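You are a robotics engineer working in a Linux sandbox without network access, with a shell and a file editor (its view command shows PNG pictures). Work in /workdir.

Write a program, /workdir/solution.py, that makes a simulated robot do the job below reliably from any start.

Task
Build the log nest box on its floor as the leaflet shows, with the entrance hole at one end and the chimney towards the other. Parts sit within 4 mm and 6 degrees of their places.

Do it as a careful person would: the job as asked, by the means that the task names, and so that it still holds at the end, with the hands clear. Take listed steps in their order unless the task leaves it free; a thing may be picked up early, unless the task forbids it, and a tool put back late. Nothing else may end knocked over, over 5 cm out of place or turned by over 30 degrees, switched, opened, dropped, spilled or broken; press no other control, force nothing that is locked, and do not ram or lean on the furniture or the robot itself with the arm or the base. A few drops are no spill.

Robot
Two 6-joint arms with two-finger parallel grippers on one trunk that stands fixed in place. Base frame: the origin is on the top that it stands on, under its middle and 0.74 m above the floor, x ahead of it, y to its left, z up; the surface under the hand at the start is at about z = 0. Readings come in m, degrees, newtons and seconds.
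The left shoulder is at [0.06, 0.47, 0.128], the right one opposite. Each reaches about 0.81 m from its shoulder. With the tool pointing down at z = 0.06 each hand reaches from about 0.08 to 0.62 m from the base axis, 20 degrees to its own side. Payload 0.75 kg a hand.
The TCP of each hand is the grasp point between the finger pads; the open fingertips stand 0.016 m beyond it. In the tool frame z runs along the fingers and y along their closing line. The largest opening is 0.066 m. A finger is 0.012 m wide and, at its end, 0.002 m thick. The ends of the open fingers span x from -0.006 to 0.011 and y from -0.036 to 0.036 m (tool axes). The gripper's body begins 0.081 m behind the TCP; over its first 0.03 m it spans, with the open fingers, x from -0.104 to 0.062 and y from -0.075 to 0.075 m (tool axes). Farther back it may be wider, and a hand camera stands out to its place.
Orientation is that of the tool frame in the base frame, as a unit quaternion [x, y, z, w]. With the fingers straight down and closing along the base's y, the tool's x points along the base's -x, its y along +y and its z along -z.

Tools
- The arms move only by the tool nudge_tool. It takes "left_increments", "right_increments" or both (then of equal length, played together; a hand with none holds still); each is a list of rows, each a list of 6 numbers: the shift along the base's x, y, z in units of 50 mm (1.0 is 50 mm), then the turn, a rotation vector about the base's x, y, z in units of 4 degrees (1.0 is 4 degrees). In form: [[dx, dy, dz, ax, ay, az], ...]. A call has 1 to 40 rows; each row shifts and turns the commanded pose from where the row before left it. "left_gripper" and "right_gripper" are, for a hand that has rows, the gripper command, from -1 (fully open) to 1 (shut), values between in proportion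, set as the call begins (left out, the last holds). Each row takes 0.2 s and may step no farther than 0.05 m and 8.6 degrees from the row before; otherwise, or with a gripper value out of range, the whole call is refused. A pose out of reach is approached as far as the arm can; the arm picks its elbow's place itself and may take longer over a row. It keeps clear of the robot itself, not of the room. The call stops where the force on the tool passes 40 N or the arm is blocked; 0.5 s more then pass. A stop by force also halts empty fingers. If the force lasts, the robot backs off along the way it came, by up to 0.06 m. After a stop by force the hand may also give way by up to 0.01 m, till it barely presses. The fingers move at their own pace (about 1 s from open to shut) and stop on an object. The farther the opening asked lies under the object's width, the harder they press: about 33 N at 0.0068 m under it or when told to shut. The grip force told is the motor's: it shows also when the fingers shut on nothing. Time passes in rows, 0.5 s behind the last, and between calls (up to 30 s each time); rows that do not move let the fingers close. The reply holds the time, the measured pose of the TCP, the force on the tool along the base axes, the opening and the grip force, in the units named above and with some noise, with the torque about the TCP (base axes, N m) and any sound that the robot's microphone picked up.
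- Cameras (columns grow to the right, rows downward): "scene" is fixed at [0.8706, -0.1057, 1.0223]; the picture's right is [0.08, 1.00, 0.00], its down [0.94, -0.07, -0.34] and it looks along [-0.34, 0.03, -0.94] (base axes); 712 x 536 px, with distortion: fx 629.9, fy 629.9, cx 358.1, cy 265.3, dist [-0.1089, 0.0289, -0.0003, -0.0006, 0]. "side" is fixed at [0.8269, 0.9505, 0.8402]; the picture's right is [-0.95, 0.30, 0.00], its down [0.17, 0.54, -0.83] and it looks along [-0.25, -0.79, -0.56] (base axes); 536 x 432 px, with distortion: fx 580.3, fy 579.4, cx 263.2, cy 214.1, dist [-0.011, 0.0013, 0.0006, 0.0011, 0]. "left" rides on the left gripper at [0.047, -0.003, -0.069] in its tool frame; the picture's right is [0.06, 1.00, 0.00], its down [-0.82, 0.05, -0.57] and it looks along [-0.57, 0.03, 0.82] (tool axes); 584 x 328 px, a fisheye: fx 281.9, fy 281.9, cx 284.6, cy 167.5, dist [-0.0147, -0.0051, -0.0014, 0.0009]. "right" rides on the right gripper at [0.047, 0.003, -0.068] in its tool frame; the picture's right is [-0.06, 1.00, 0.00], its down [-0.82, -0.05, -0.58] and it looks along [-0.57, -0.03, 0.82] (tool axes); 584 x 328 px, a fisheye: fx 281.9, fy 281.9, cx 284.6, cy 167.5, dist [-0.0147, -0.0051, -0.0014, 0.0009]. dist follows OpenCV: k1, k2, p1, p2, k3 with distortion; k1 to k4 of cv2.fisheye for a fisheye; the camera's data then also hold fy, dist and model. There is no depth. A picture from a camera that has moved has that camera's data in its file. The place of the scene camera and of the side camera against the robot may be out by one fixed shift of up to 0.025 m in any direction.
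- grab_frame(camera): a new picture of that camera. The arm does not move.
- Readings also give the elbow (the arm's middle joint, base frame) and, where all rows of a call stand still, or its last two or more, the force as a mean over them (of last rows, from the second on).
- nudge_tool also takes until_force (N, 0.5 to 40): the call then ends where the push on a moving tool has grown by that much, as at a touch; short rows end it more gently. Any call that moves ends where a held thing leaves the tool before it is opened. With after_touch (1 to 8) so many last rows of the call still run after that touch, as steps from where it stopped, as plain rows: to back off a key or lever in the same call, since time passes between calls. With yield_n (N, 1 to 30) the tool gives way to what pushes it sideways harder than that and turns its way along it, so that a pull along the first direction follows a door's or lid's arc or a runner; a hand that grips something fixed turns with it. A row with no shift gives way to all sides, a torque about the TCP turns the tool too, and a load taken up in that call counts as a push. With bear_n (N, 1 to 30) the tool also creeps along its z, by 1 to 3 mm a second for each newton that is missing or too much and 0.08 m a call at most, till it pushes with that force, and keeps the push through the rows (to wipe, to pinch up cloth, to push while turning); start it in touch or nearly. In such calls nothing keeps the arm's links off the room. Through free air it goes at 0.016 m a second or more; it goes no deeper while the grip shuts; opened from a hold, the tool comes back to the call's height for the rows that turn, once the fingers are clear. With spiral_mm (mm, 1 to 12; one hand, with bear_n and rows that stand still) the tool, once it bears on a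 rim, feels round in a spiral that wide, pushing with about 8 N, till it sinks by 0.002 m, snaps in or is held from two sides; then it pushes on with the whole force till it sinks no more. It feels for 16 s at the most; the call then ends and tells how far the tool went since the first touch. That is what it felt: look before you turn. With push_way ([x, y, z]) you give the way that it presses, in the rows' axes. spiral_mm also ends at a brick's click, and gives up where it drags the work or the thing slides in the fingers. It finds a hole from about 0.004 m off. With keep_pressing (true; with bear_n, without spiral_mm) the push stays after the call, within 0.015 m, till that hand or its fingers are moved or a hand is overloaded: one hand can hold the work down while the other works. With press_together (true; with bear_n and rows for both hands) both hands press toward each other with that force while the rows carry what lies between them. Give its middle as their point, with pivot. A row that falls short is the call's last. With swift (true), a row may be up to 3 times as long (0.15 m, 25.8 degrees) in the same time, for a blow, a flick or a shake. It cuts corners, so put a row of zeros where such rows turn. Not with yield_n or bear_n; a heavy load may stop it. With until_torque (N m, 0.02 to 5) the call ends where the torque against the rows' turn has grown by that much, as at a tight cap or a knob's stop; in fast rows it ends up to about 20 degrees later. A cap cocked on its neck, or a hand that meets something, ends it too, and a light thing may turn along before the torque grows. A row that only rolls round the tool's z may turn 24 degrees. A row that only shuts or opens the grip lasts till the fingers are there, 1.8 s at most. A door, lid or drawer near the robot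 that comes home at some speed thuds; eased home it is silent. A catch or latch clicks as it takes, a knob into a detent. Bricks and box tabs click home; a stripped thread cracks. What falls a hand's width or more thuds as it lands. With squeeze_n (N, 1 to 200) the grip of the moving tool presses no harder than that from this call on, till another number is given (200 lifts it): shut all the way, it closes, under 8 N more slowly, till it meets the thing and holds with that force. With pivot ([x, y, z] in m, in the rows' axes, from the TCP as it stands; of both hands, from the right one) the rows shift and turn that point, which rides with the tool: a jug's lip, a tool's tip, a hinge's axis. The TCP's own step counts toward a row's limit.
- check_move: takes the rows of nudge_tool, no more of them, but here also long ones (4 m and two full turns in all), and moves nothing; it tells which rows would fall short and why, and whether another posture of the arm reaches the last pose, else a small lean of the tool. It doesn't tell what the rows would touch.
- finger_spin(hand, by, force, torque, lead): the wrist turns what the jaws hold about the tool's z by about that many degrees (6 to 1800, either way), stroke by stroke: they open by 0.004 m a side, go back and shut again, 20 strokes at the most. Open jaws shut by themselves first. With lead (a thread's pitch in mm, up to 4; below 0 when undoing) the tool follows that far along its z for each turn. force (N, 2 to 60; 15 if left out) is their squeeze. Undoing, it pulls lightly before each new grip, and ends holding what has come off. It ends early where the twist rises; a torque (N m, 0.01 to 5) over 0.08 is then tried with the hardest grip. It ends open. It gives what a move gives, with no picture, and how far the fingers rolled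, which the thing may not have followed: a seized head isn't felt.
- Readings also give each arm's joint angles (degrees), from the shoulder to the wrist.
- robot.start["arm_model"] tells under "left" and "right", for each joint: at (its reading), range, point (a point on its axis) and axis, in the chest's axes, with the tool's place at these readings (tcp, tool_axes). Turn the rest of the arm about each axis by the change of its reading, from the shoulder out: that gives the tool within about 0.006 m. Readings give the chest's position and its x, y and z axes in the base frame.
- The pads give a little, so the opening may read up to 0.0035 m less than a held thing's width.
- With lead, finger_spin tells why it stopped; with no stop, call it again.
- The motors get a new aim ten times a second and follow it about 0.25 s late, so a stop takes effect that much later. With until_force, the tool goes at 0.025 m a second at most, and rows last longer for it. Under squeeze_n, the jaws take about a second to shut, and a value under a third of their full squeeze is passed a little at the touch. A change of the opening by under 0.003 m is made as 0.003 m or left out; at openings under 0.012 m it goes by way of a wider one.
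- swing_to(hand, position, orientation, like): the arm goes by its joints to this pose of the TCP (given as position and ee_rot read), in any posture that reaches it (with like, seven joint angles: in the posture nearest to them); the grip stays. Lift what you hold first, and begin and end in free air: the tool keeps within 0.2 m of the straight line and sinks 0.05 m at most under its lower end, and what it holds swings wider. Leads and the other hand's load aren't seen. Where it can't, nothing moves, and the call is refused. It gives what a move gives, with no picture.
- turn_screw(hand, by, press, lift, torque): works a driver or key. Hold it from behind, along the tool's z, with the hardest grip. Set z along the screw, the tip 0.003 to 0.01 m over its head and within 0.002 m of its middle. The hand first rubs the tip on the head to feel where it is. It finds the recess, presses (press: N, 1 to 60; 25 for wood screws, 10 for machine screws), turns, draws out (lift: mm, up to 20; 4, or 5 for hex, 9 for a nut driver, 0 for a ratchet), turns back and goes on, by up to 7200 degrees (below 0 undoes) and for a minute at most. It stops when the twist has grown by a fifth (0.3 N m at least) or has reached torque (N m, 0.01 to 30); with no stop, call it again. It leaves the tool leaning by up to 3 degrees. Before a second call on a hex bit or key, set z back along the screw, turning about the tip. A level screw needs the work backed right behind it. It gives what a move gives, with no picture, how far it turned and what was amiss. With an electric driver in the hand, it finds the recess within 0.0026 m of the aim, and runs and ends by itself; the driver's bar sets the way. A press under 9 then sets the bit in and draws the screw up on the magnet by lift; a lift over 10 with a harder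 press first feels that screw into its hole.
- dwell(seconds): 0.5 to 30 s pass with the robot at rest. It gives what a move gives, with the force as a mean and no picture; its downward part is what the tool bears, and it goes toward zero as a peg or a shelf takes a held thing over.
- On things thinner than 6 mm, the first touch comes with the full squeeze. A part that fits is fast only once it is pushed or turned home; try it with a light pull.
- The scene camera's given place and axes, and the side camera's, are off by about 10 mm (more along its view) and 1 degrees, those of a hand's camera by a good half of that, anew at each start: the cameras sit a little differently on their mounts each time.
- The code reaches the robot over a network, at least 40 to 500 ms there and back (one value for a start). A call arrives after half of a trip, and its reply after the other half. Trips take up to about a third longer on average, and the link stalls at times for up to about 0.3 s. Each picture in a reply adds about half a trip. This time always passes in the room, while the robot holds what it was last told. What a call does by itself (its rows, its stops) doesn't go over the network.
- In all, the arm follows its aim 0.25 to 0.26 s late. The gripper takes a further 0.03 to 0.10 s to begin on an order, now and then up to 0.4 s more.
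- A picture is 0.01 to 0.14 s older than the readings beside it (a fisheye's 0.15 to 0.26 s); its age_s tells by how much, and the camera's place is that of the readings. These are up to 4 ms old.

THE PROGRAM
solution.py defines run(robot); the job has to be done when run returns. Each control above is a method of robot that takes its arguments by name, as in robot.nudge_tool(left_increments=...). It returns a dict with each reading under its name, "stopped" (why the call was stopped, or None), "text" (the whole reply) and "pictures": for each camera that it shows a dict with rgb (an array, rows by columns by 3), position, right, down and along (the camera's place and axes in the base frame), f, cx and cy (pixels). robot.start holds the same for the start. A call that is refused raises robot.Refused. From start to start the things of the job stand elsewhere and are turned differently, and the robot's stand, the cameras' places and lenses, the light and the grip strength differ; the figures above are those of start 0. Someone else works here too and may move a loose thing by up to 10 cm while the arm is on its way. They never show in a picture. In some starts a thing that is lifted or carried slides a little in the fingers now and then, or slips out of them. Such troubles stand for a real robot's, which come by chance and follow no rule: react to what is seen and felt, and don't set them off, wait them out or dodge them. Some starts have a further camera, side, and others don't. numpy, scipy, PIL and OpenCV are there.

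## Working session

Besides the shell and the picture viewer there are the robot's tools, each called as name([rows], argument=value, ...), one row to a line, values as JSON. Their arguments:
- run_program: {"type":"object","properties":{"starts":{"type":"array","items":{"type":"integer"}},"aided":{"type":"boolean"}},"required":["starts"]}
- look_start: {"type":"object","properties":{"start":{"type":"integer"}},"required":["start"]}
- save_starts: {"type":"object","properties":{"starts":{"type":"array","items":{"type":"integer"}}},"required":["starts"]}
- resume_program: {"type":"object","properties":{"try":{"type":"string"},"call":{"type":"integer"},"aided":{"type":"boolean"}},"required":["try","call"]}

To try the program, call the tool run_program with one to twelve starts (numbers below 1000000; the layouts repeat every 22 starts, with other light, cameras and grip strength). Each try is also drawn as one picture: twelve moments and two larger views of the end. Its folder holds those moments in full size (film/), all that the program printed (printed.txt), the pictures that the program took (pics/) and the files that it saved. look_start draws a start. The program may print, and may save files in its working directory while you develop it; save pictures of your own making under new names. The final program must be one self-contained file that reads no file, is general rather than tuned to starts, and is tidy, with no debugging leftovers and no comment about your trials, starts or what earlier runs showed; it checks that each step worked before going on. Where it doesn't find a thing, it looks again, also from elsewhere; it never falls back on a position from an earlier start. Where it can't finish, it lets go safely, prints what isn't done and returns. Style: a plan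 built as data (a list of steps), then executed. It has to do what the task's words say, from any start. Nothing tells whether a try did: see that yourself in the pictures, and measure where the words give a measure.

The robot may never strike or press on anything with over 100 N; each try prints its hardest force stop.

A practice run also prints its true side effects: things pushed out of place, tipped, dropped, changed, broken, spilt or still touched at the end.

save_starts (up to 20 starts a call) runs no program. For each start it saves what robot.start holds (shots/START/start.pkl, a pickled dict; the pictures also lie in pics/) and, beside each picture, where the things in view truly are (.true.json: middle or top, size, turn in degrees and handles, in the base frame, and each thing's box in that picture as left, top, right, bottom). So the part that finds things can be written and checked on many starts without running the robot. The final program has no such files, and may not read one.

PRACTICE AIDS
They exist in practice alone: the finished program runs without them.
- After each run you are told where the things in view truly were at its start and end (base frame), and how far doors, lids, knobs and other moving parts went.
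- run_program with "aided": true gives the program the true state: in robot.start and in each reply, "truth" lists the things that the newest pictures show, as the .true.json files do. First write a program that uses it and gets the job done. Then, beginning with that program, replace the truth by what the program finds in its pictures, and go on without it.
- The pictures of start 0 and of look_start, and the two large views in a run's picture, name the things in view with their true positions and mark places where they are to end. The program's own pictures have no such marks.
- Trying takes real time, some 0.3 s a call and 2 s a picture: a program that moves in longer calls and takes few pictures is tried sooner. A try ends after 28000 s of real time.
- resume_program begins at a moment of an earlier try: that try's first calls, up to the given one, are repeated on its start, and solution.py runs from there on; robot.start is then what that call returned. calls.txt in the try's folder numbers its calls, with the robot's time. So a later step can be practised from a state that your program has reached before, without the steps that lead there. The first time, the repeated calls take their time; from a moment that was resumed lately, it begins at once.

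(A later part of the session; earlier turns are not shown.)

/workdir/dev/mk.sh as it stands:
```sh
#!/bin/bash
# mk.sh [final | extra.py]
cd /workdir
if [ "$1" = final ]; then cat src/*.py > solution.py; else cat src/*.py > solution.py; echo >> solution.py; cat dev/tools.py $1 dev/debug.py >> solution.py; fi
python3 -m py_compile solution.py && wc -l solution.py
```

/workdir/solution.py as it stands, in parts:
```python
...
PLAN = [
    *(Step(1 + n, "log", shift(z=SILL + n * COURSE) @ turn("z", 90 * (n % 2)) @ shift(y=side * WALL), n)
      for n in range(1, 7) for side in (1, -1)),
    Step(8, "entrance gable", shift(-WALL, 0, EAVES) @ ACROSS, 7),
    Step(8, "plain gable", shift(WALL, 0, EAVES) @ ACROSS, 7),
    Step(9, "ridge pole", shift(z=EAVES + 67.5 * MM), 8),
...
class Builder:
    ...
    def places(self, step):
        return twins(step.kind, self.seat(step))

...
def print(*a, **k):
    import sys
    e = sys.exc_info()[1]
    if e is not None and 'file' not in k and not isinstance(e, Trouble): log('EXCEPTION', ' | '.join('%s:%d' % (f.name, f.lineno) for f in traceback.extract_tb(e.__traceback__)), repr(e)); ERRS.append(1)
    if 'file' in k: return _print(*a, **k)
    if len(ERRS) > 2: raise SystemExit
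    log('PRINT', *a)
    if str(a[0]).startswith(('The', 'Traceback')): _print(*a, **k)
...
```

```bash
cd /workdir; cat src/g_routes.py; head -30 src/a_geometry.py | head -12; bash dev/mk.sh final; awk 'length>120' solution.py | wc -l; python3 -m pyflakes solution.py 2>&1 | head; grep -n -E "open\(|pickle|truth|imwrite" solution.py; cp solution.py dev/solution_final_038.py; rm -rf dev/src038; cp -r src dev/src038; head -5 solution.py
```

```text
# ---------------------------------------------------------------- choosing grasps and routes

@dataclass(eq=False)
class Grasp:
    """The tool's pose in the frame of the thing that it holds, before and after the pads have squared that thing."""
    T: np.ndarray
    squared: np.ndarray
    thickness: float
    cost: float


LENS = np.array([(47, 0, -69)]) * MM
LEANS, CROSSES, SIDES = range(-60, 61, 10), (0, -12, 12, -24, 24, -32, 32), (turn("x", 90), turn("x", -90))


def grasps(kind, spots, thickness, crosses=(0,), leans=LEANS, frames=(UPRIGHT,)):
    """Grasps at these spots (mm along, mm up) that lean along the thing or across it, and leave the camera its view."""
    made, off_centre = [], 10 if kind == "roof" else 30
    for frame, (along, up), about, lean, cross in itertools.product(frames, spots, (0, 180), leans, crosses):
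        spot = frame @ shift(along * MM, 0, max(up, abs(cross) / 6) * MM) @ turn("z", about)
        T, squared = (spot @ turn("x", tilt) @ turn("y", 180 - lean) @ pose(-PINCH) for tilt in (cross, 0))
        sight = SHAPES[kind].clearance(apply(squared, LENS), 35 * MM) / MM
        if sight > 18:
            cost = (along / off_centre) ** 2 + abs(cross) / 6 + (35 - sight) / 10
            made.append(Grasp(T, squared if cross else T, thickness * MM, cost))
    return made


def bar_grasps(kind, alongs, up, thickness):
    return (grasps(kind, [(along, up) for along in alongs], thickness, CROSSES)
            + grasps(kind, [(along, 0) for along in alongs], thickness, frames=SIDES))


def gable_grasps(kind):
    """By its faces, or between its foot and its slot if it lies flat."""
    flat = [shift(z=29.8 * MM) @ side for side in SIDES]
    return (grasps(kind, [(0, 53), (-24, 50), (24, 50), (-46, 34), (46, 34)], 22, CROSSES)
            + grasps(kind, [(0, 8.5)], 59.5, (0,), (-10, 0, 10), flat)
            + grasps(kind, [(0, 4)], 59.5, (-12, 12), (-10, 0, 10), flat))


GRASPS = {
    "log": bar_grasps("log", (0, -16, 16, -32, 32), 1.5, 22),
    "plain gable": gable_grasps("plain gable"),
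    "entrance gable": gable_grasps("entrance gable"),
    "ridge pole": bar_grasps("ridge pole", (0, -12, 12, -24, 24, -36, 36), 2.5, 16),
    "roof": grasps("roof", [(along, 82) for along in (0, -13, 13, -24, 24)], 28),
    "chimney": grasps("chimney", [(0, 0)], 25.5, leans=range(-180, 180, 10), frames=(UPRIGHT, turn("z", 90))),
}
APPROACH = 0, 15 * MM, 40 * MM
FINGERTIP, DIP = np.array([(8.2, 0, 16), (-2.4, 0, 16)]) * MM, shift(z=-14 * MM)
RIM, IN_THE_OPEN = 17.6 * MM, 150 * MM
MEETING_POINTS = (0.33, 0.37, 0.41, 0.45), (-0.06, 0, 0.06), (0.2, 0.25, 0.29, 0.33)


def sideways(T):
    """Whether the fingers close along the z of the frame in which the tool has this pose."""
    return abs(T[2, 1]) > 0.6


def wrist_of(T):
    return apply(T, np.array([0, 0, -0.1]))


def cheapest(options, surcharge, most=7.0, patience=150):
    """The least costly of (cost, choice) pairs, once a surcharge that is slow to work out is added."""
    best = None
    for cost, choice in sorted(options, key=lambda option: option[0])[:patience]:
        if cost >= most:
            break
        total = cost + surcharge(choice)
        if total < most:
            most, best = total, choice
    return best


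class Router:
    """Works out, for one thing and the places where it may go, how the hands can get it there."""

    def __init__(self, bench, thing, places=(), without=None):
        self.bench, self.thing, self.places = bench, thing, places
        self.around = bench.lying(thing, without)
        self.grasps = GRASPS[thing.kind]
        self.known = {}

    @staticmethod
    def strain(arm, at, T, most_tilt=66):
        """The cost of the arm's posture when it holds the thing at that pose."""
        tool = at @ T
        tilt = np.arccos(np.clip(-tool[2, 2], -1, 1)) / DEG
        if tilt > most_tilt or sideways(tool) and most_tilt < 90:
            return np.inf
        return arm.strain(arm.joints_for(tool)) + 0.5 * (tilt / 55) ** 2

    def squeeze(self, arm, at, T, opening, ample=7 * MM):
        """The surcharge for how tightly the arm passes other things on its way down to the thing at that pose."""
        key = arm, at.tobytes(), T.tobytes(), opening
            things, board = self.around + [Thing(self.thing.kind, at)], self.bench.the("board")
            others = [other for other in self.around if other is not board]
            q, room = arm.posture(at @ T), 1.0
            for height in APPROACH:
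                if room < 0.22:
                    break
                body = arm.body(arm.raised(q, height), opening)
                room = min(room, clearance(body[:2], others, ample) / ample,
                           clearance(body[2:], things + [TABLE], 15 * MM) / (15 * MM))
            self.known[key] = np.inf if room < 0.22 else (1 / room - 1) ** 2 + (1 - room)

    def opening(self, arm, grasp):
        """The surcharge for taking the thing as it lies, and how wide to open for that."""
        options = [(min(grasp.thickness + spare * MM, FULL_WIDTH), cost)
                   for spare, cost in ((24, 0), (17, 0.2), (11, 0.7))]
        return min(((cost + self.squeeze(arm, self.thing.T, grasp.T, opening), opening) for opening, cost in options
                    if self.bench.headroom(self.thing.T @ grasp.T, opening) > 0.8 * MM), default=(np.inf, None))

    def reach(self, arm, T):
        return min(self.strain(arm, place, T) for place in self.places)

    def ends(self, arm, T, thickness):
        """The surcharge for setting the thing in its place with that grasp, and the place."""
        options = [(self.strain(arm, place, T), place) for place in self.places]
        ample = (16 if self.thing.kind == "ridge pole" else 7) * MM
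        options = [(cost + self.squeeze(arm, place, T, thickness + 10 * MM, ample), place)
                   for cost, place in options if cost < np.inf]
        return min(options, key=lambda option: option[0], default=(np.inf, None))

    def caution(self, arm, grasp):
        """The surcharge for a grasp that is like one with which the arm has failed to take the thing."""
        failed = [twins(thing.kind, np.eye(4)) @ other.T
                  for thing, hand, other in self.bench.failures if thing is self.thing and hand is arm]
        return sum(1.5 * np.exp(-(min(distance(grasp.T, T)[1] for T in alike) / 20) ** 2) for alike in failed)

    def takes(self):
        """The arms and grasps that reach the thing as it lies, with their costs; none if something lies on it."""
        if "takes" not in self.known:
            pinned = clearance([Thing(self.thing.kind, shift(z=rise * MM) @ self.thing.T) for rise in (8, 20, 40)],
                               [other for other in self.bench.loose() if other in self.around], MM) < -3 * MM
            options = [(grasp.cost + self.strain(arm, self.thing.T, grasp.T) + self.caution(arm, grasp), (arm, grasp))
                       for arm in self.bench.arms for grasp in self.grasps if not pinned]
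            self.known["takes"] = [option for option in options if option[0] < np.inf]
        return self.known["takes"]

    def receivers(self, arm, at_worst=np.inf):
        """The grasps from above, with the cost of reaching the place with them."""
        if (arm, at_worst) not in self.known:
            options = [(grasp.cost + min(at_worst, self.reach(arm, grasp.T)), grasp)
                       for grasp in self.grasps if grasp.T is grasp.squared and not sideways(grasp.T)]
            self.known[arm, at_worst] = [option for option in options if option[0] < np.inf]
        return self.known[arm, at_worst]

    def place_is_open(self):
        options = [(cost, (arm, grasp.T, grasp.thickness))
                   for arm in self.bench.arms for cost, grasp in self.receivers(arm)]
        return cheapest(options, lambda choice: self.ends(*choice)[0], 10) is not None

    def direct(self):
        """An arm and a grasp that serve both to take the thing and to set it in its place."""
        def surcharge(choice):
            arm, grasp = choice
            cost = self.opening(arm, grasp)[0]
            if cost == np.inf:
                return cost
            return cost + self.ends(arm, grasp.squared, grasp.thickness)[0] - self.reach(arm, grasp.squared)

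        options = [(cost + self.reach(arm, grasp.squared), (arm, grasp)) for cost, (arm, grasp) in self.takes()]
        return cheapest(options, surcharge, 6.5)

    def apart(self, T, thickness, grasp):
        """The surcharge for how near two hands come that hold the thing at once."""
        key = T.tobytes(), grasp
            gone = T @ shift(z=-30 * MM) if sideways(T) else shift(z=30 * MM) @ T
            pairs = [(gone, grasp.T)] + [(T, shift(z=rise * MM) @ grasp.T) for rise in (0, 28, 55)]
            openings = min(thickness + 20 * MM, FULL_WIDTH), grasp.thickness + 24 * MM
            room = min(clearance(*map(gripper, pair, openings), 25 * MM) for pair in pairs)
            self.known[key] = np.inf if room < 7 * MM else 0.6 * (25 * MM / room - 1) ** 2

    def taker(self, giver, T, thickness, most):
        """The cost and the grasp with which the other arm can take the thing over, to seat it or just to right it."""
        arm, at_worst = giver.other, 3 if sideways(T) else np.inf

        def surcharge(grasp):
            cost = self.apart(T, thickness, grasp)
            if cost == np.inf:
                return cost
            seating = min(at_worst, self.ends(arm, grasp.T, grasp.thickness)[0])
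            return cost + seating - min(at_worst, self.reach(arm, grasp.T))

        facing = {grasp: cost + self.caution(arm, grasp) for cost, grasp in self.receivers(arm, at_worst)
                  if np.linalg.norm(wrist_of(grasp.T) - wrist_of(T)) > 0.11}
        grasp = cheapest(zip(facing.values(), facing), surcharge, most, 40)
        return (np.inf, None) if grasp is None else (facing[grasp] + surcharge(grasp), grasp)

    def relay(self):
        """An arm and a grasp with which to take the thing so that the other arm can take it over."""
        def surcharge(choice):
            arm, grasp = choice
            cost = self.opening(arm, grasp)[0]
            return cost if cost == np.inf else cost + self.taker(arm, grasp.squared, grasp.thickness, 7)[0]

        options = [(cost, (arm, grasp)) for cost, (arm, grasp) in self.takes()
                   if sideways(grasp.T) or abs(wrist_of(grasp.T)[0]) > 55 * MM and self.receivers(arm.other)]
        return cheapest(options, surcharge, 12, 40)

    def any_grasp(self):
        return cheapest(self.takes(), lambda choice: self.opening(*choice)[0], 12, 400)

    def hook(self):
        """An arm, a pose of its shut fingers over the gap between the thing and the box, and the way out from there."""
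        at, floor, options = self.thing.T, self.bench.the("floor"), []
        side = max((floor.T @ turn("z", degrees) for degrees in range(0, 360, 90)),
                   key=lambda T: T[:3, 0] @ (self.thing.middle - floor.middle))
        skin = apply(inverse(side) @ at, self.thing.shape.skin)
        for share in 0.5, 0.15, 0.85:
            along = skin[:, 1].min() + share * np.ptp(skin[:, 1])
            section = skin[np.abs(skin[:, 1] - along) < 8 * MM]
            spot = np.array([section[:, 0].min() - 5 * MM, along, max(RIM, *section[:, 2]) + 4 * MM])
            way = pose((IN_THE_OPEN - spot[0]) * side[:3, 0])
            after = Thing(self.thing.kind, shift(z=6 * MM) @ way @ at)
            if spot[0] > IN_THE_OPEN - 15 * MM or clearance([after], self.around) < 0:
                continue
            for yaw, lean, roll in itertools.product(range(0, 360, 20), (15, 30, 45), range(0, 360, 30)):
                tool = tool_pose(0, 0, 0, yaw, lean) @ turn("z", roll)
                lowest = min(apply(tool, FINGERTIP), key=lambda corner: corner[2])
                T = inverse(at) @ pose(apply(side, spot) - lowest) @ tool
                touch = Grasp(T, T, 0, 6 * abs(share - 0.5))
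                options += [(touch.cost + self.caution(arm, touch) + self.strain(arm, at, T), (arm, touch, way))
                            for arm in self.bench.arms]

        def surcharge(choice):
            arm, touch, way = choice
            cost = self.strain(arm, way @ DIP @ at, touch.T) + self.strain(arm, DIP @ at, touch.T)
            if cost == np.inf or clearance(gripper(DIP @ at @ touch.T, 0)[2:], self.around) < 5 * MM:
                return np.inf
            return cost / 2 + self.squeeze(arm, at, touch.T, 0) + self.squeeze(arm, way @ DIP @ at, touch.T, 0)

        return cheapest(options, surcharge, 12, 1500)

    def meeting(self, giver, grasp):
        """Where in the air the giver should hold the thing for the other arm."""
        taker, held = giver.other, inverse(giver.grip)
        between = shift(*-(apply(held, PINCH) + apply(grasp.T, PINCH)) / 2)
        options = []
        for x, y, z, yaw in itertools.product(*MEETING_POINTS, range(0, 360, 15)):
            at = shift(x, y, z) @ turn("z", yaw) @ between
            cost = self.strain(giver, at, held, 110)
            options.append((cost + self.strain(taker, at, grasp.T) if cost < np.inf else cost, at))

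        def surcharge(at):
            giving, taking = giver.body(giver.joints_for(at @ held)), taker.body(taker.joints_for(at @ grasp.T))
            room = min(clearance(giving + taking + [Thing(self.thing.kind, at)], self.around, 50 * MM),
                       clearance(giving[3:], taking, 50 * MM), clearance(giving, taking[3:], 50 * MM))
            return np.inf if room < 24 * MM else 2 * (1 - room / (50 * MM))

        return cheapest(options, surcharge, 10)

    def spot(self, arm, away_from=None):
        """A spot on or beside the board to put the thing down on, well within reach and with room all round."""
        board, held = self.bench.the("board"), inverse(arm.grip)
        rest = levelled(turn("z", -heading(self.thing.T)) @ pose(rotation=self.thing.T[:3, :3]))
        others = [other for other in self.around if other is not board]
        next_grasps = [(cost, hand, grasp) for hand in self.bench.arms if self.places
                       for cost, grasp in sorted(self.receivers(hand), key=lambda option: option[0])[:8]]
        options = []
        xs, ys, far_edge = np.linspace(-0.14, 0.14, 8), np.linspace(-0.56, 0.56, 33), board.T[0, 3] + 0.17
        for x, y, yaw in itertools.product(xs, ys, range(0, 360, 30)):
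            thing = Thing(self.thing.kind, board.T @ shift(x, y) @ turn("z", yaw) @ rest)
            reach = np.linalg.norm(thing.T[:3, 3] - arm.shoulder)
            if reach < 0.65 and lay(thing, board) and apply(thing.T, thing.shape.corners)[:, 0].max() < far_edge:
                near = 0 if away_from is None else 40 * max(0, 0.2 - np.linalg.norm(thing.middle - away_from))
                beside = abs(y) > board.shape.high[1]
                options.append((self.strain(arm, thing.T, held) + 8 * abs(reach - 0.45) + near + beside, thing))

        def surcharge(thing):
            room = clearance([thing], others, 60 * MM)
            if room < 10 * MM:
                return np.inf
            onward = min([self.strain(hand, thing.T, grasp.T) + cost for cost, hand, grasp in next_grasps] + [3])
            tight = min(9, self.squeeze(arm, thing.T, held, arm.thickness + 10 * MM))
            return 5 * (1 - room / (60 * MM)) + tight + onward * bool(next_grasps)

        thing = cheapest(options, surcharge, 19, len(options))
        return thing and thing.T
import collections
import copy
import itertools
from dataclasses import dataclass, replace

import cv2
import numpy as np
from scipy.linalg import block_diag, eigh
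from scipy.spatial import ConvexHull
from scipy.spatial.transform import Rotation

MM = 0.001
2388 solution.py
0
python3.13: No module named pyflakes
1766:    def place_is_open(self):
2242:        if routers[0].place_is_open():
2253:                if router.place_is_open() and means(router) and (other is thing or Router(bench, other).any_grasp()):
import collections
import copy
import itertools
from dataclasses import dataclass, replace
```

```bash
cd /workdir; cat > /tmp/head.txt <<'EOF'
"""Builds the log nest box on its floor.

PLAN lists the parts with their places. The things are found by fitting their outlines to the pictures, which also
tells where the hands truly are. For each step one hand brings the part, by way of the other if need be, and lowers it
while the other hand watches. After every move the bench is looked over, and what is not in its seat is done again.
"""
EOF
cat /tmp/head.txt src/a_geometry.py > /tmp/a.py && mv /tmp/a.py src/a_geometry.py; bash dev/mk.sh final; awk 'length>120' solution.py | wc -l; python3 -c "import solution; print(len(solution.PLAN), solution.run)"; cp solution.py dev/solution_final_038.py; rm -rf dev/src038; cp -r src dev/src038; md5sum solution.py
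```

```text
2394 solution.py
0
17 <function run at 0x7fb3e3f6f880>
f8771ef914e90ac8b1e1aa9898a4093e  solution.py
```

run_program(starts=[220,221,222,223,224,225,226,227,228,229,230])

```text
start 220: the program ran to its end; ended at 1559 s after 1143 calls; force stops 0; side effects: none; picture: runs/038_start220/film.png
truly, at the start (base frame, m): nest box floor middle [0.44, -0.07, 0.027], turned 90.0 degrees; notched log middle [0.572, -0.215, 0.024], turned 180.0 degrees; notched log middle [0.572, -0.268, 0.024], turned 180.0 degrees; notched log middle [0.572, -0.321, 0.024], turned 180.0 degrees; notched log middle [0.572, -0.374, 0.024], turned 180.0 degrees; notched log middle [0.527, -0.429, 0.024], turned -177.0 degrees; notched log middle [0.572, -0.48, 0.024], turned 180.0 degrees; notched log middle [0.455, -0.295, 0.024], turned 90.0 degrees; notched log middle [0.403, -0.295, 0.024], turned 90.0 degrees; notched log middle [0.64, -0.07, 0.024], turned 90.0 degrees; notched log middle [0.585, -0.07, 0.024], turned 90.0 degrees; notched log middle [0.64, 0.13, 0.024], turned 90.0 degrees; notched log middle [0.43, 0.067, 0.024], turned 180.0 degrees; entrance gable middle [0.585, 0.13, 0.05], turned 90.0 degrees; plain gable middle [0.343, -0.354, 0.05], turned 84.0 degrees; ridge pole middle [0.43, 0.122, 0.02], turned 90.0 degrees
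truly, at the end (base frame, m): nest box floor middle [0.441, -0.073, 0.027], turned 90.0 degrees; notched log middle [0.441, -0.131, 0.054], turned -180.0 degrees; notched log middle [0.44, -0.132, 0.078], turned -180.0 degrees; notched log middle [0.44, -0.02, 0.078], turned 0.0 degrees; notched log middle [0.496, -0.076, 0.09], turned -90.0 degrees; notched log middle [0.384, -0.077, 0.09], turned -90.0 degrees; notched log middle [0.44, -0.133, 0.101], turned 180.0 degrees; notched log middle [0.497, -0.075, 0.066], turned 90.0 degrees; notched log middle [0.385, -0.075, 0.066], turned -90.0 degrees; notched log middle [0.441, -0.019, 0.054], turned -180.0 degrees; notched log middle [0.385, -0.074, 0.042], turned 90.0 degrees; notched log middle [0.44, -0.021, 0.101], turned -180.0 degrees; notched log middle [0.498, -0.074, 0.042], turned 90.0 degrees; entrance gable middle [0.497, -0.077, 0.14], turned 90.0 degrees; plain gable middle [0.384, -0.077, 0.14], turned 90.0 degrees; ridge pole middle [0.44, -0.077, 0.169], turned -90.0 degrees
Stage 3: the right arm was stopped: stopped in row 7 (right hand): the held thing left the tool; the commanded pose is now the measured one.
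Stage 11: the chimney does not go down into its place.
Stage 11: the chimney does not go down into its place.
Stage 11: the chimney does not go down into its place.
The nest box is built. No part is seen more than 3.7 mm beside its place.

start 221: the program ran to its end; ended at 1005 s after 608 calls; force stops 0; side effects: none; picture: runs/038_start221/film.png
truly, at the start (base frame, m): nest box floor middle [0.44, -0.07, 0.027], turned 90.0 degrees; notched log middle [0.572, -0.215, 0.024], turned 180.0 degrees; notched log middle [0.572, -0.268, 0.024], turned 180.0 degrees; notched log middle [0.572, -0.321, 0.024], turned 180.0 degrees; notched log middle [0.609, -0.388, 0.024], turned 177.0 degrees; notched log middle [0.572, -0.427, 0.024], turned 180.0 degrees; notched log middle [0.572, -0.48, 0.024], turned 180.0 degrees; notched log middle [0.455, -0.295, 0.024], turned 90.0 degrees; notched log middle [0.415, -0.327, 0.024], turned -91.0 degrees; notched log middle [0.64, -0.07, 0.024], turned 90.0 degrees; notched log middle [0.585, -0.07, 0.024], turned 90.0 degrees; notched log middle [0.64, 0.13, 0.024], turned 90.0 degrees; notched log middle [0.43, 0.067, 0.024], turned 180.0 degrees; entrance gable middle [0.553, 0.275, 0.05], turned -92.0 degrees; plain gable middle [0.35, -0.295, 0.05], turned 90.0 degrees; ridge pole middle [0.43, 0.122, 0.02], turned 90.0 degrees
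truly, at the end (base frame, m): nest box floor middle [0.44, -0.07, 0.027], turned 90.0 degrees; notched log middle [0.441, -0.126, 0.054], turned 180.0 degrees; notched log middle [0.385, -0.07, 0.066], turned -90.0 degrees; notched log middle [0.44, -0.014, 0.078], turned 180.0 degrees; notched log middle [0.497, -0.07, 0.09], turned -90.0 degrees; notched log middle [0.385, -0.07, 0.09], turned -90.0 degrees; notched log middle [0.44, -0.126, 0.101], turned 180.0 degrees; notched log middle [0.496, -0.07, 0.066], turned 90.0 degrees; notched log middle [0.44, -0.126, 0.078], turned 180.0 degrees; notched log middle [0.44, -0.014, 0.054], turned 180.0 degrees; notched log middle [0.497, -0.07, 0.042], turned 90.0 degrees; notched log middle [0.441, -0.014, 0.101], turned 0.0 degrees; notched log middle [0.385, -0.07, 0.042], turned 90.0 degrees; entrance gable middle [0.496, -0.071, 0.14], turned -90.0 degrees; plain gable middle [0.385, -0.07, 0.14], turned 90.0 degrees; ridge pole middle [0.442, -0.071, 0.169], turned -90.0 degrees
Stage 2: the log is not where it was.
The nest box is built. No part is seen more than 1.7 mm beside its place.

start 222: the program ran to its end; ended at 1135 s after 590 calls; force stops 0; side effects: none; picture: runs/038_start222/film.png
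truly, at the start (base frame, m): nest box floor middle [0.428, -0.069, 0.027], turned 179.0 degrees; notched log middle [0.572, -0.215, 0.024], turned -180.0 degrees; notched log middle [0.572, -0.268, 0.024], turned -180.0 degrees; notched log middle [0.572, -0.321, 0.024], turned -180.0 degrees; notched log middle [0.572, -0.374, 0.024], turned -180.0 degrees; notched log middle [0.572, -0.427, 0.024], turned -180.0 degrees; notched log middle [0.572, -0.48, 0.024], turned -180.0 degrees; notched log middle [0.455, -0.295, 0.024], turned 90.0 degrees; notched log middle [0.403, -0.295, 0.024], turned 90.0 degrees; notched log middle [0.64, -0.07, 0.024], turned 90.0 degrees; notched log middle [0.585, -0.07, 0.024], turned 90.0 degrees; notched log middle [0.64, 0.13, 0.024], turned 90.0 degrees; notched log middle [0.43, 0.067, 0.024], turned -180.0 degrees; entrance gable middle [0.585, 0.13, 0.05], turned 90.0 degrees; plain gable middle [0.35, -0.295, 0.05], turned 90.0 degrees; ridge pole middle [0.43, 0.122, 0.02], turned 90.0 degrees
truly, at the end (base frame, m): nest box floor middle [0.429, -0.068, 0.027], turned 179.0 degrees; notched log middle [0.374, -0.066, 0.054], turned -91.0 degrees; notched log middle [0.374, -0.066, 0.078], turned -91.0 degrees; notched log middle [0.486, -0.068, 0.078], turned -91.0 degrees; notched log middle [0.43, -0.124, 0.09], turned 179.0 degrees; notched log middle [0.431, -0.012, 0.09], turned 179.0 degrees; notched log middle [0.375, -0.067, 0.101], turned -90.0 degrees; notched log middle [0.429, -0.123, 0.066], turned -1.0 degrees; notched log middle [0.43, -0.011, 0.066], turned -1.0 degrees; notched log middle [0.486, -0.068, 0.054], turned 89.0 degrees; notched log middle [0.43, -0.012, 0.042], turned -1.0 degrees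; notched log middle [0.487, -0.069, 0.101], turned 90.0 degrees; notched log middle [0.429, -0.123, 0.042], turned 179.0 degrees; entrance gable middle [0.431, -0.124, 0.14], turned 180.0 degrees; plain gable middle [0.431, -0.012, 0.14], turned 0.0 degrees; ridge pole middle [0.431, -0.069, 0.169], turned 0.0 degrees
The nest box is built. No part is seen more than 1.6 mm beside its place.

start 223: the program ran to its end; ended at 1175 s after 617 calls; force stops 0; side effects: none; picture: runs/038_start223/film.png
truly, at the start (base frame, m): nest box floor middle [0.439, -0.069, 0.027], turned 91.0 degrees; notched log middle [0.574, -0.211, 0.024], turned -179.0 degrees; notched log middle [0.575, -0.264, 0.024], turned -179.0 degrees; notched log middle [0.576, -0.317, 0.024], turned -179.0 degrees; notched log middle [0.577, -0.37, 0.024], turned -179.0 degrees; notched log middle [0.578, -0.423, 0.024], turned -179.0 degrees; notched log middle [0.579, -0.476, 0.024], turned -179.0 degrees; notched log middle [0.458, -0.294, 0.024], turned 91.0 degrees; notched log middle [0.406, -0.295, 0.024], turned 91.0 degrees; notched log middle [0.639, -0.065, 0.024], turned 91.0 degrees; notched log middle [0.584, -0.066, 0.024], turned 91.0 degrees; notched log middle [0.635, 0.135, 0.024], turned 91.0 degrees; notched log middle [0.426, 0.068, 0.024], turned -179.0 degrees; entrance gable middle [0.564, 0.312, 0.05], turned -77.0 degrees; plain gable middle [0.3, -0.36, 0.046], turned -151.0 degrees; ridge pole middle [0.425, 0.123, 0.02], turned 91.0 degrees
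truly, at the end (base frame, m): nest box floor middle [0.439, -0.069, 0.027], turned 91.0 degrees; notched log middle [0.442, -0.124, 0.054], turned -179.0 degrees; notched log middle [0.442, -0.125, 0.078], turned -179.0 degrees; notched log middle [0.439, -0.013, 0.078], turned -179.0 degrees; notched log middle [0.385, -0.07, 0.09], turned -88.0 degrees; notched log middle [0.442, -0.125, 0.101], turned -179.0 degrees; notched log middle [0.439, -0.013, 0.101], turned -179.0 degrees; notched log middle [0.497, -0.067, 0.066], turned -89.0 degrees; notched log middle [0.385, -0.069, 0.066], turned 91.0 degrees; notched log middle [0.439, -0.012, 0.054], turned 1.0 degrees; notched log middle [0.384, -0.07, 0.042], turned 91.0 degrees; notched log middle [0.497, -0.068, 0.09], turned 92.0 degrees; notched log middle [0.496, -0.067, 0.042], turned 91.0 degrees; entrance gable middle [0.496, -0.068, 0.14], turned -89.0 degrees; plain gable middle [0.384, -0.07, 0.14], turned -89.0 degrees; ridge pole middle [0.441, -0.069, 0.169], turned -89.0 degrees
Stage 7: the right arm was stopped: stopped in row 6 (right hand): the held thing left the tool; the commanded pose is now the measured one.
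The nest box is built. No part is seen more than 2.7 mm beside its place.

start 224: the program ran to its end; ended at 1320 s after 715 calls; force stops 0; side effects: none; picture: runs/038_start224/film.png
truly, at the start (base frame, m): nest box floor middle [0.44, -0.07, 0.027], turned 90.0 degrees; notched log middle [0.572, -0.215, 0.024], turned 180.0 degrees; notched log middle [0.572, -0.268, 0.024], turned 180.0 degrees; notched log middle [0.572, -0.321, 0.024], turned 180.0 degrees; notched log middle [0.572, -0.374, 0.024], turned 180.0 degrees; notched log middle [0.572, -0.427, 0.024], turned 180.0 degrees; notched log middle [0.572, -0.48, 0.024], turned 180.0 degrees; notched log middle [0.446, -0.284, 0.024], turned -92.0 degrees; notched log middle [0.403, -0.295, 0.024], turned 90.0 degrees; notched log middle [0.64, -0.07, 0.024], turned 90.0 degrees; notched log middle [0.585, -0.07, 0.024], turned 90.0 degrees; notched log middle [0.64, 0.13, 0.024], turned 90.0 degrees; notched log middle [0.43, 0.067, 0.024], turned 180.0 degrees; entrance gable middle [0.57, 0.152, 0.05], turned -76.0 degrees; plain gable middle [0.35, -0.295, 0.05], turned 90.0 degrees; ridge pole middle [0.43, 0.122, 0.02], turned 90.0 degrees
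truly, at the end (base frame, m): nest box floor middle [0.44, -0.07, 0.027], turned 90.0 degrees; notched log middle [0.44, -0.126, 0.054], turned 180.0 degrees; notched log middle [0.441, -0.126, 0.078], turned 180.0 degrees; notched log middle [0.441, -0.014, 0.078], turned 0.0 degrees; notched log middle [0.386, -0.069, 0.09], turned -90.0 degrees; notched log middle [0.441, -0.125, 0.101], turned 179.0 degrees; notched log middle [0.441, -0.014, 0.101], turned -1.0 degrees; notched log middle [0.497, -0.07, 0.066], turned 90.0 degrees; notched log middle [0.385, -0.069, 0.066], turned -90.0 degrees; notched log middle [0.441, -0.014, 0.054], turned 180.0 degrees; notched log middle [0.385, -0.07, 0.042], turned 90.0 degrees; notched log middle [0.498, -0.071, 0.09], turned 90.0 degrees; notched log middle [0.497, -0.07, 0.042], turned 90.0 degrees; entrance gable middle [0.497, -0.07, 0.14], turned -90.0 degrees; plain gable middle [0.385, -0.068, 0.14], turned 90.0 degrees; ridge pole middle [0.441, -0.069, 0.169], turned 89.0 degrees
The nest box is built. No part is seen more than 2.1 mm beside its place.

start 225: the program ran to its end; ended at 1152 s after 640 calls; force stops 0; side effects: none; picture: runs/038_start225/film.png
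truly, at the start (base frame, m): nest box floor middle [0.44, -0.07, 0.027], turned 90.0 degrees; notched log middle [0.572, -0.215, 0.024], turned -180.0 degrees; notched log middle [0.572, -0.268, 0.024], turned -180.0 degrees; notched log middle [0.572, -0.321, 0.024], turned -180.0 degrees; notched log middle [0.572, -0.374, 0.024], turned -180.0 degrees; notched log middle [0.506, -0.424, 0.024], turned -180.0 degrees; notched log middle [0.572, -0.48, 0.024], turned -180.0 degrees; notched log middle [0.455, -0.295, 0.024], turned 90.0 degrees; notched log middle [0.403, -0.295, 0.024], turned 90.0 degrees; notched log middle [0.64, -0.07, 0.024], turned 90.0 degrees; notched log middle [0.585, -0.07, 0.024], turned 90.0 degrees; notched log middle [0.64, 0.13, 0.024], turned 90.0 degrees; notched log middle [0.441, 0.065, 0.024], turned 174.0 degrees; entrance gable middle [0.558, 0.153, 0.05], turned -85.0 degrees; plain gable middle [0.35, -0.295, 0.05], turned 90.0 degrees; ridge pole middle [0.43, 0.122, 0.02], turned 90.0 degrees
truly, at the end (base frame, m): nest box floor middle [0.44, -0.071, 0.027], turned 90.0 degrees; notched log middle [0.441, -0.127, 0.054], turned -180.0 degrees; notched log middle [0.441, -0.126, 0.078], turned -180.0 degrees; notched log middle [0.44, -0.014, 0.078], turned -180.0 degrees; notched log middle [0.385, -0.071, 0.09], turned -89.0 degrees; notched log middle [0.442, -0.127, 0.101], turned -180.0 degrees; notched log middle [0.44, -0.015, 0.101], turned -180.0 degrees; notched log middle [0.496, -0.07, 0.066], turned -90.0 degrees; notched log middle [0.384, -0.071, 0.066], turned 90.0 degrees; notched log middle [0.44, -0.015, 0.054], turned -180.0 degrees; notched log middle [0.384, -0.071, 0.042], turned 90.0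 degrees; notched log middle [0.497, -0.07, 0.09], turned 91.0 degrees; notched log middle [0.496, -0.07, 0.042], turned 90.0 degrees; entrance gable middle [0.497, -0.071, 0.14], turned -89.0 degrees; plain gable middle [0.385, -0.072, 0.14], turned 91.0 degrees; ridge pole middle [0.44, -0.071, 0.169], turned -89.0 degrees
The nest box is built. No part is seen more than 1.8 mm beside its place.

start 226: the program ran to its end; ended at 1115 s after 668 calls; force stops 0; side effects: none; picture: runs/038_start226/film.png
truly, at the start (base frame, m): nest box floor middle [0.435, -0.077, 0.027], turned 91.0 degrees; notched log middle [0.57, -0.22, 0.024], turned -179.0 degrees; notched log middle [0.571, -0.273, 0.024], turned -179.0 degrees; notched log middle [0.572, -0.326, 0.024], turned -179.0 degrees; notched log middle [0.594, -0.378, 0.024], turned -167.0 degrees; notched log middle [0.573, -0.432, 0.024], turned -179.0 degrees; notched log middle [0.565, -0.476, 0.024], turned -179.0 degrees; notched log middle [0.454, -0.302, 0.024], turned 91.0 degrees; notched log middle [0.402, -0.303, 0.024], turned 91.0 degrees; notched log middle [0.635, -0.074, 0.024], turned 91.0 degrees; notched log middle [0.58, -0.075, 0.024], turned 91.0 degrees; notched log middle [0.632, 0.126, 0.024], turned 91.0 degrees; notched log middle [0.423, 0.06, 0.024], turned -179.0 degrees; entrance gable middle [0.577, 0.125, 0.05], turned 91.0 degrees; plain gable middle [0.331, -0.352, 0.05], turned -88.0 degrees; ridge pole middle [0.422, 0.115, 0.02], turned 91.0 degrees
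truly, at the end (base frame, m): nest box floor middle [0.436, -0.077, 0.027], turned 91.0 degrees; notched log middle [0.437, -0.133, 0.054], turned -179.0 degrees; notched log middle [0.438, -0.133, 0.078], turned -179.0 degrees; notched log middle [0.436, -0.021, 0.078], turned -179.0 degrees; notched log middle [0.381, -0.078, 0.09], turned -89.0 degrees; notched log middle [0.437, -0.133, 0.101], turned -179.0 degrees; notched log middle [0.435, -0.021, 0.101], turned -179.0 degrees; notched log middle [0.493, -0.076, 0.066], turned -89.0 degrees; notched log middle [0.381, -0.078, 0.066], turned 91.0 degrees; notched log middle [0.436, -0.021, 0.054], turned -179.0 degrees; notched log middle [0.38, -0.078, 0.042], turned 91.0 degrees; notched log middle [0.493, -0.076, 0.09], turned 91.0 degrees; notched log middle [0.492, -0.076, 0.042], turned 91.0 degrees; entrance gable middle [0.493, -0.076, 0.14], turned 91.0 degrees; plain gable middle [0.38, -0.079, 0.14], turned -89.0 degrees; ridge pole middle [0.435, -0.078, 0.169], turned -88.0 degrees
The nest box is built. No part is seen more than 2.4 mm beside its place.

start 227: the program ran to its end; ended at 1426 s after 799 calls; force stops 0; side effects: none; picture: runs/038_start227/film.png
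truly, at the start (base frame, m): nest box floor middle [0.44, -0.07, 0.027], turned 90.0 degrees; notched log middle [0.572, -0.215, 0.024], turned 180.0 degrees; notched log middle [0.572, -0.268, 0.024], turned 180.0 degrees; notched log middle [0.572, -0.321, 0.024], turned 180.0 degrees; notched log middle [0.572, -0.374, 0.024], turned 180.0 degrees; notched log middle [0.572, -0.427, 0.024], turned 180.0 degrees; notched log middle [0.572, -0.48, 0.024], turned 180.0 degrees; notched log middle [0.455, -0.295, 0.024], turned 90.0 degrees; notched log middle [0.403, -0.295, 0.024], turned 90.0 degrees; notched log middle [0.659, -0.099, 0.024], turned 87.0 degrees; notched log middle [0.585, -0.07, 0.024], turned 90.0 degrees; notched log middle [0.64, 0.13, 0.024], turned 90.0 degrees; notched log middle [0.43, 0.067, 0.024], turned 180.0 degrees; entrance gable middle [0.585, 0.13, 0.05], turned 90.0 degrees; plain gable middle [0.35, -0.295, 0.05], turned 90.0 degrees; ridge pole middle [0.43, 0.122, 0.02], turned 90.0 degrees
truly, at the end (base frame, m): nest box floor middle [0.44, -0.07, 0.027], turned 90.0 degrees; notched log middle [0.44, -0.125, 0.054], turned -1.0 degrees; notched log middle [0.385, -0.069, 0.066], turned -91.0 degrees; notched log middle [0.441, -0.125, 0.078], turned 180.0 degrees; notched log middle [0.497, -0.07, 0.09], turned -90.0 degrees; notched log middle [0.385, -0.069, 0.09], turned -90.0 degrees; notched log middle [0.441, -0.126, 0.101], turned 180.0 degrees; notched log middle [0.497, -0.07, 0.066], turned -91.0 degrees; notched log middle [0.442, -0.013, 0.078], turned -1.0 degrees; notched log middle [0.441, -0.014, 0.054], turned 179.0 degrees; notched log middle [0.384, -0.069, 0.042], turned 90.0 degrees; notched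 log middle [0.441, -0.014, 0.101], turned 0.0 degrees; notched log middle [0.497, -0.07, 0.042], turned -90.0 degrees; entrance gable middle [0.497, -0.07, 0.14], turned 90.0 degrees; plain gable middle [0.385, -0.07, 0.14], turned 90.0 degrees; ridge pole middle [0.442, -0.07, 0.169], turned -90.0 degrees
Stage 3: the right arm was stopped: stopped in row 5 (right hand): the held thing left the tool; the commanded pose is now the measured one.
Stage 4: the log is not where it was.
Stage 7: the left arm was stopped: stopped in row 7 (left hand): the held thing left the tool; the commanded pose is now the measured one.
Stage 7: the fingers met something on their way to the log.
The nest box is built. No part is seen more than 2.3 mm beside its place.

start 228: the program ran to its end; ended at 1308 s after 626 calls; force stops 0; side effects: none; picture: runs/038_start228/film.png
truly, at the start (base frame, m): nest box floor middle [0.44, -0.07, 0.027], turned 90.0 degrees; notched log middle [0.572, -0.215, 0.024], turned -180.0 degrees; notched log middle [0.572, -0.268, 0.024], turned -180.0 degrees; notched log middle [0.572, -0.321, 0.024], turned -180.0 degrees; notched log middle [0.572, -0.374, 0.024], turned -180.0 degrees; notched log middle [0.558, -0.411, 0.024], turned -1.0 degrees; notched log middle [0.607, -0.455, 0.024], turned 178.0 degrees; notched log middle [0.462, -0.276, 0.024], turned 90.0 degrees; notched log middle [0.403, -0.295, 0.024], turned 90.0 degrees; notched log middle [0.64, -0.07, 0.024], turned 90.0 degrees; notched log middle [0.585, -0.07, 0.024], turned 90.0 degrees; notched log middle [0.64, 0.13, 0.024], turned 90.0 degrees; notched log middle [0.43, 0.067, 0.024], turned -180.0 degrees; entrance gable middle [0.585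, 0.13, 0.05], turned 90.0 degrees; plain gable middle [0.35, -0.295, 0.05], turned 90.0 degrees; ridge pole middle [0.43, 0.122, 0.02], turned 90.0 degrees
truly, at the end (base frame, m): nest box floor middle [0.44, -0.07, 0.027], turned 90.0 degrees; notched log middle [0.441, -0.125, 0.054], turned 180.0 degrees; notched log middle [0.441, -0.126, 0.078], turned 180.0 degrees; notched log middle [0.442, -0.014, 0.078], turned 0.0 degrees; notched log middle [0.498, -0.07, 0.09], turned -90.0 degrees; notched log middle [0.385, -0.07, 0.09], turned 90.0 degrees; notched log middle [0.442, -0.126, 0.101], turned 180.0 degrees; notched log middle [0.497, -0.07, 0.066], turned 89.0 degrees; notched log middle [0.385, -0.069, 0.066], turned 90.0 degrees; notched log middle [0.441, -0.013, 0.054], turned 180.0 degrees; notched log middle [0.385, -0.069, 0.042], turned 90.0 degrees; notched log middle [0.442, -0.014, 0.101], turned 180.0 degrees; notched log middle [0.497, -0.07, 0.042], turned 90.0 degrees; entrance gable middle [0.497, -0.071, 0.14], turned 90.0 degrees; plain gable middle [0.386, -0.071, 0.14], turned 90.0 degrees; ridge pole middle [0.442, -0.071, 0.169], turned -90.0 degrees
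Stage 2: the left arm was stopped: stopped in row 5 (left hand): the held thing left the tool; the commanded pose is now the measured one.
The nest box is built. No part is seen more than 2.3 mm beside its place.

start 229: the program ran to its end; ended at 1192 s after 667 calls; force stops 0; side effects: none; picture: runs/038_start229/film.png
truly, at the start (base frame, m): nest box floor middle [0.44, -0.07, 0.027], turned 90.0 degrees; notched log middle [0.572, -0.215, 0.024], turned 180.0 degrees; notched log middle [0.572, -0.268, 0.024], turned 180.0 degrees; notched log middle [0.572, -0.321, 0.024], turned 180.0 degrees; notched log middle [0.572, -0.374, 0.024], turned 180.0 degrees; notched log middle [0.543, -0.422, 0.024], turned -172.0 degrees; notched log middle [0.572, -0.48, 0.024], turned 180.0 degrees; notched log middle [0.455, -0.295, 0.024], turned 90.0 degrees; notched log middle [0.403, -0.295, 0.024], turned 90.0 degrees; notched log middle [0.64, -0.07, 0.024], turned 90.0 degrees; notched log middle [0.585, -0.07, 0.024], turned 90.0 degrees; notched log middle [0.64, 0.13, 0.024], turned 90.0 degrees; notched log middle [0.43, 0.067, 0.024], turned 180.0 degrees; entrance gable middle [0.585, 0.13, 0.05], turned 90.0 degrees; plain gable middle [0.335, -0.385, 0.05], turned -82.0 degrees; ridge pole middle [0.43, 0.122, 0.02], turned 90.0 degrees
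truly, at the end (base frame, m): nest box floor middle [0.44, -0.07, 0.027], turned 90.0 degrees; notched log middle [0.441, -0.126, 0.054], turned 180.0 degrees; notched log middle [0.441, -0.126, 0.078], turned -180.0 degrees; notched log middle [0.441, -0.014, 0.078], turned 0.0 degrees; notched log middle [0.385, -0.07, 0.09], turned -90.0 degrees; notched log middle [0.441, -0.126, 0.101], turned -180.0 degrees; notched log middle [0.441, -0.014, 0.101], turned 0.0 degrees; notched log middle [0.497, -0.07, 0.066], turned -90.0 degrees; notched log middle [0.385, -0.07, 0.066], turned 90.0 degrees; notched log middle [0.441, -0.014, 0.054], turned 180.0 degrees; notched log middle [0.385, -0.07, 0.042], turned 90.0 degrees; notched log middle [0.497, -0.07, 0.09], turned 90.0 degrees; notched log middle [0.497, -0.07, 0.042], turned 90.0 degrees; entrance gable middle [0.497, -0.069, 0.14], turned 90.0 degrees; plain gable middle [0.385, -0.069, 0.14], turned -90.0 degrees; ridge pole middle [0.442, -0.07, 0.169], turned -90.0 degrees
The nest box is built. No part is seen more than 1.8 mm beside its place.

start 230: the program ran to its end; ended at 1035 s after 654 calls; force stops 0; side effects: none; picture: runs/038_start230/film.png
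truly, at the start (base frame, m): nest box floor middle [0.44, -0.07, 0.027], turned 90.0 degrees; notched log middle [0.572, -0.215, 0.024], turned 180.0 degrees; notched log middle [0.572, -0.268, 0.024], turned 180.0 degrees; notched log middle [0.572, -0.321, 0.024], turned 180.0 degrees; notched log middle [0.572, -0.374, 0.024], turned 180.0 degrees; notched log middle [0.572, -0.427, 0.024], turned 180.0 degrees; notched log middle [0.572, -0.48, 0.024], turned 180.0 degrees; notched log middle [0.455, -0.295, 0.024], turned 90.0 degrees; notched log middle [0.403, -0.295, 0.024], turned 90.0 degrees; notched log middle [0.64, -0.07, 0.024], turned 90.0 degrees; notched log middle [0.585, -0.07, 0.024], turned 90.0 degrees; notched log middle [0.64, 0.13, 0.024], turned 90.0 degrees; notched log middle [0.43, 0.067, 0.024], turned 180.0 degrees; entrance gable middle [0.587, 0.143, 0.05], turned 102.0 degrees; plain gable middle [0.35, -0.295, 0.05], turned 90.0 degrees; ridge pole middle [0.43, 0.122, 0.02], turned 90.0 degrees
truly, at the end (base frame, m): nest box floor middle [0.44, -0.07, 0.027], turned 90.0 degrees; notched log middle [0.441, -0.126, 0.054], turned -180.0 degrees; notched log middle [0.441, -0.126, 0.078], turned 180.0 degrees; notched log middle [0.441, -0.014, 0.078], turned 180.0 degrees; notched log middle [0.497, -0.07, 0.09], turned -90.0 degrees; notched log middle [0.385, -0.07, 0.09], turned -90.0 degrees; notched log middle [0.442, -0.126, 0.101], turned -180.0 degrees; notched log middle [0.497, -0.069, 0.066], turned -90.0 degrees; notched log middle [0.385, -0.07, 0.066], turned 90.0 degrees; notched log middle [0.441, -0.014, 0.054], turned -180.0 degrees; notched log middle [0.385, -0.07, 0.042], turned 90.0 degrees; notched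 log middle [0.441, -0.014, 0.101], turned -180.0 degrees; notched log middle [0.497, -0.069, 0.042], turned 90.0 degrees; entrance gable middle [0.498, -0.07, 0.14], turned 90.0 degrees; plain gable middle [0.385, -0.07, 0.14], turned 90.0 degrees; ridge pole middle [0.442, -0.07, 0.169], turned -90.0 degrees
The nest box is built. No part is seen more than 2.1 mm beside its place.
```

```bash
cd /workdir; cat dev/last.py; python3 dev/last.py runs/038_*; ls runs/038_start220 runs/038_start220/film; ls runs/038_start220/pics | wc -l; cat dev/ends.py | head -40
```

```text
import sys,glob,cv2,json,numpy as np,re
ims=[]
for d in sys.argv[1:]:
    P=sorted(glob.glob(d+'/pics/*scene.png'),key=lambda p:int(re.search(r'pics/(\d+)',p).group(1)))
    j=json.load(open(P[-1][:-4]+'.json')); h0,w0=cv2.imread(P[-1]).shape[:2]
    im=cv2.imread(sorted(glob.glob(d+'/film/*.png'))[-1]); s=im.shape[1]/w0
    v=np.array([.44,-.08,.12])-np.array(j['position']); z=v@j['along']; u=j['cx']+j['f']*(v@j['right'])/z; w=j['cy']+j['f']*(v@j['down'])/z
    r=int(s*j['f']*.19/z); c=cv2.getRectSubPix(im,(2*r,2*r),(float(u*s),float(w*s))); c=cv2.resize(c,(300,300),interpolation=cv2.INTER_CUBIC)
    cv2.putText(c,d.split('start')[-1],(4,20),0,.7,(0,255,255),2); ims.append(c)
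while len(ims)%4: ims.append(ims[0]*0)
cv2.imwrite('v/a.png',np.vstack([np.hstack(ims[i:i+4]) for i in range(0,len(ims),4)]))
runs/038_start220:
calls.txt
film
film.png
pics
printed.txt
solution.py

runs/038_start220/film:
00_0s.png
01_800s.png
02_1019s.png
03_1145s.png
04_1258s.png
05_1366s.png
06_1406s.png
07_1470s.png
08_1523s.png
09_1533s.png
10_1542s.png
11_1559s.png
1096
import sys,glob,cv2,json,numpy as np,re
ims=[]
for d in sys.argv[1:]:
    P=sorted(glob.glob(d+'/pics/*.png'),key=lambda p:int(re.search(r'pics/(\d+)',p).group(1)))
    sc=[p for p in P if 'scene' in p][-1]; im=cv2.imread(sc); j=json.load(open(sc[:-4]+'.json'))
    v=np.array([.44,-.07,.12])-np.array(j['position']); z=v@j['along']; u=j['cx']+j['f']*(v@j['right'])/z; w=j['cy']+j['f']*(v@j['down'])/z
    r=int(j['f']*.17/z); c=cv2.getRectSubPix(im,(2*r,2*r),(float(u),float(w))); c=cv2.resize(c,(300,300),interpolation=cv2.INTER_CUBIC)
    cv2.putText(c,d.split('start')[-1],(4,20),0,.7,(0,255,255),2); ims.append(c)
while len(ims)%4: ims.append(ims[0]*0)
cv2.imwrite('v/a.png',np.vstack([np.hstack(ims[i:i+4]) for i in range(0,len(ims),4)]))
```

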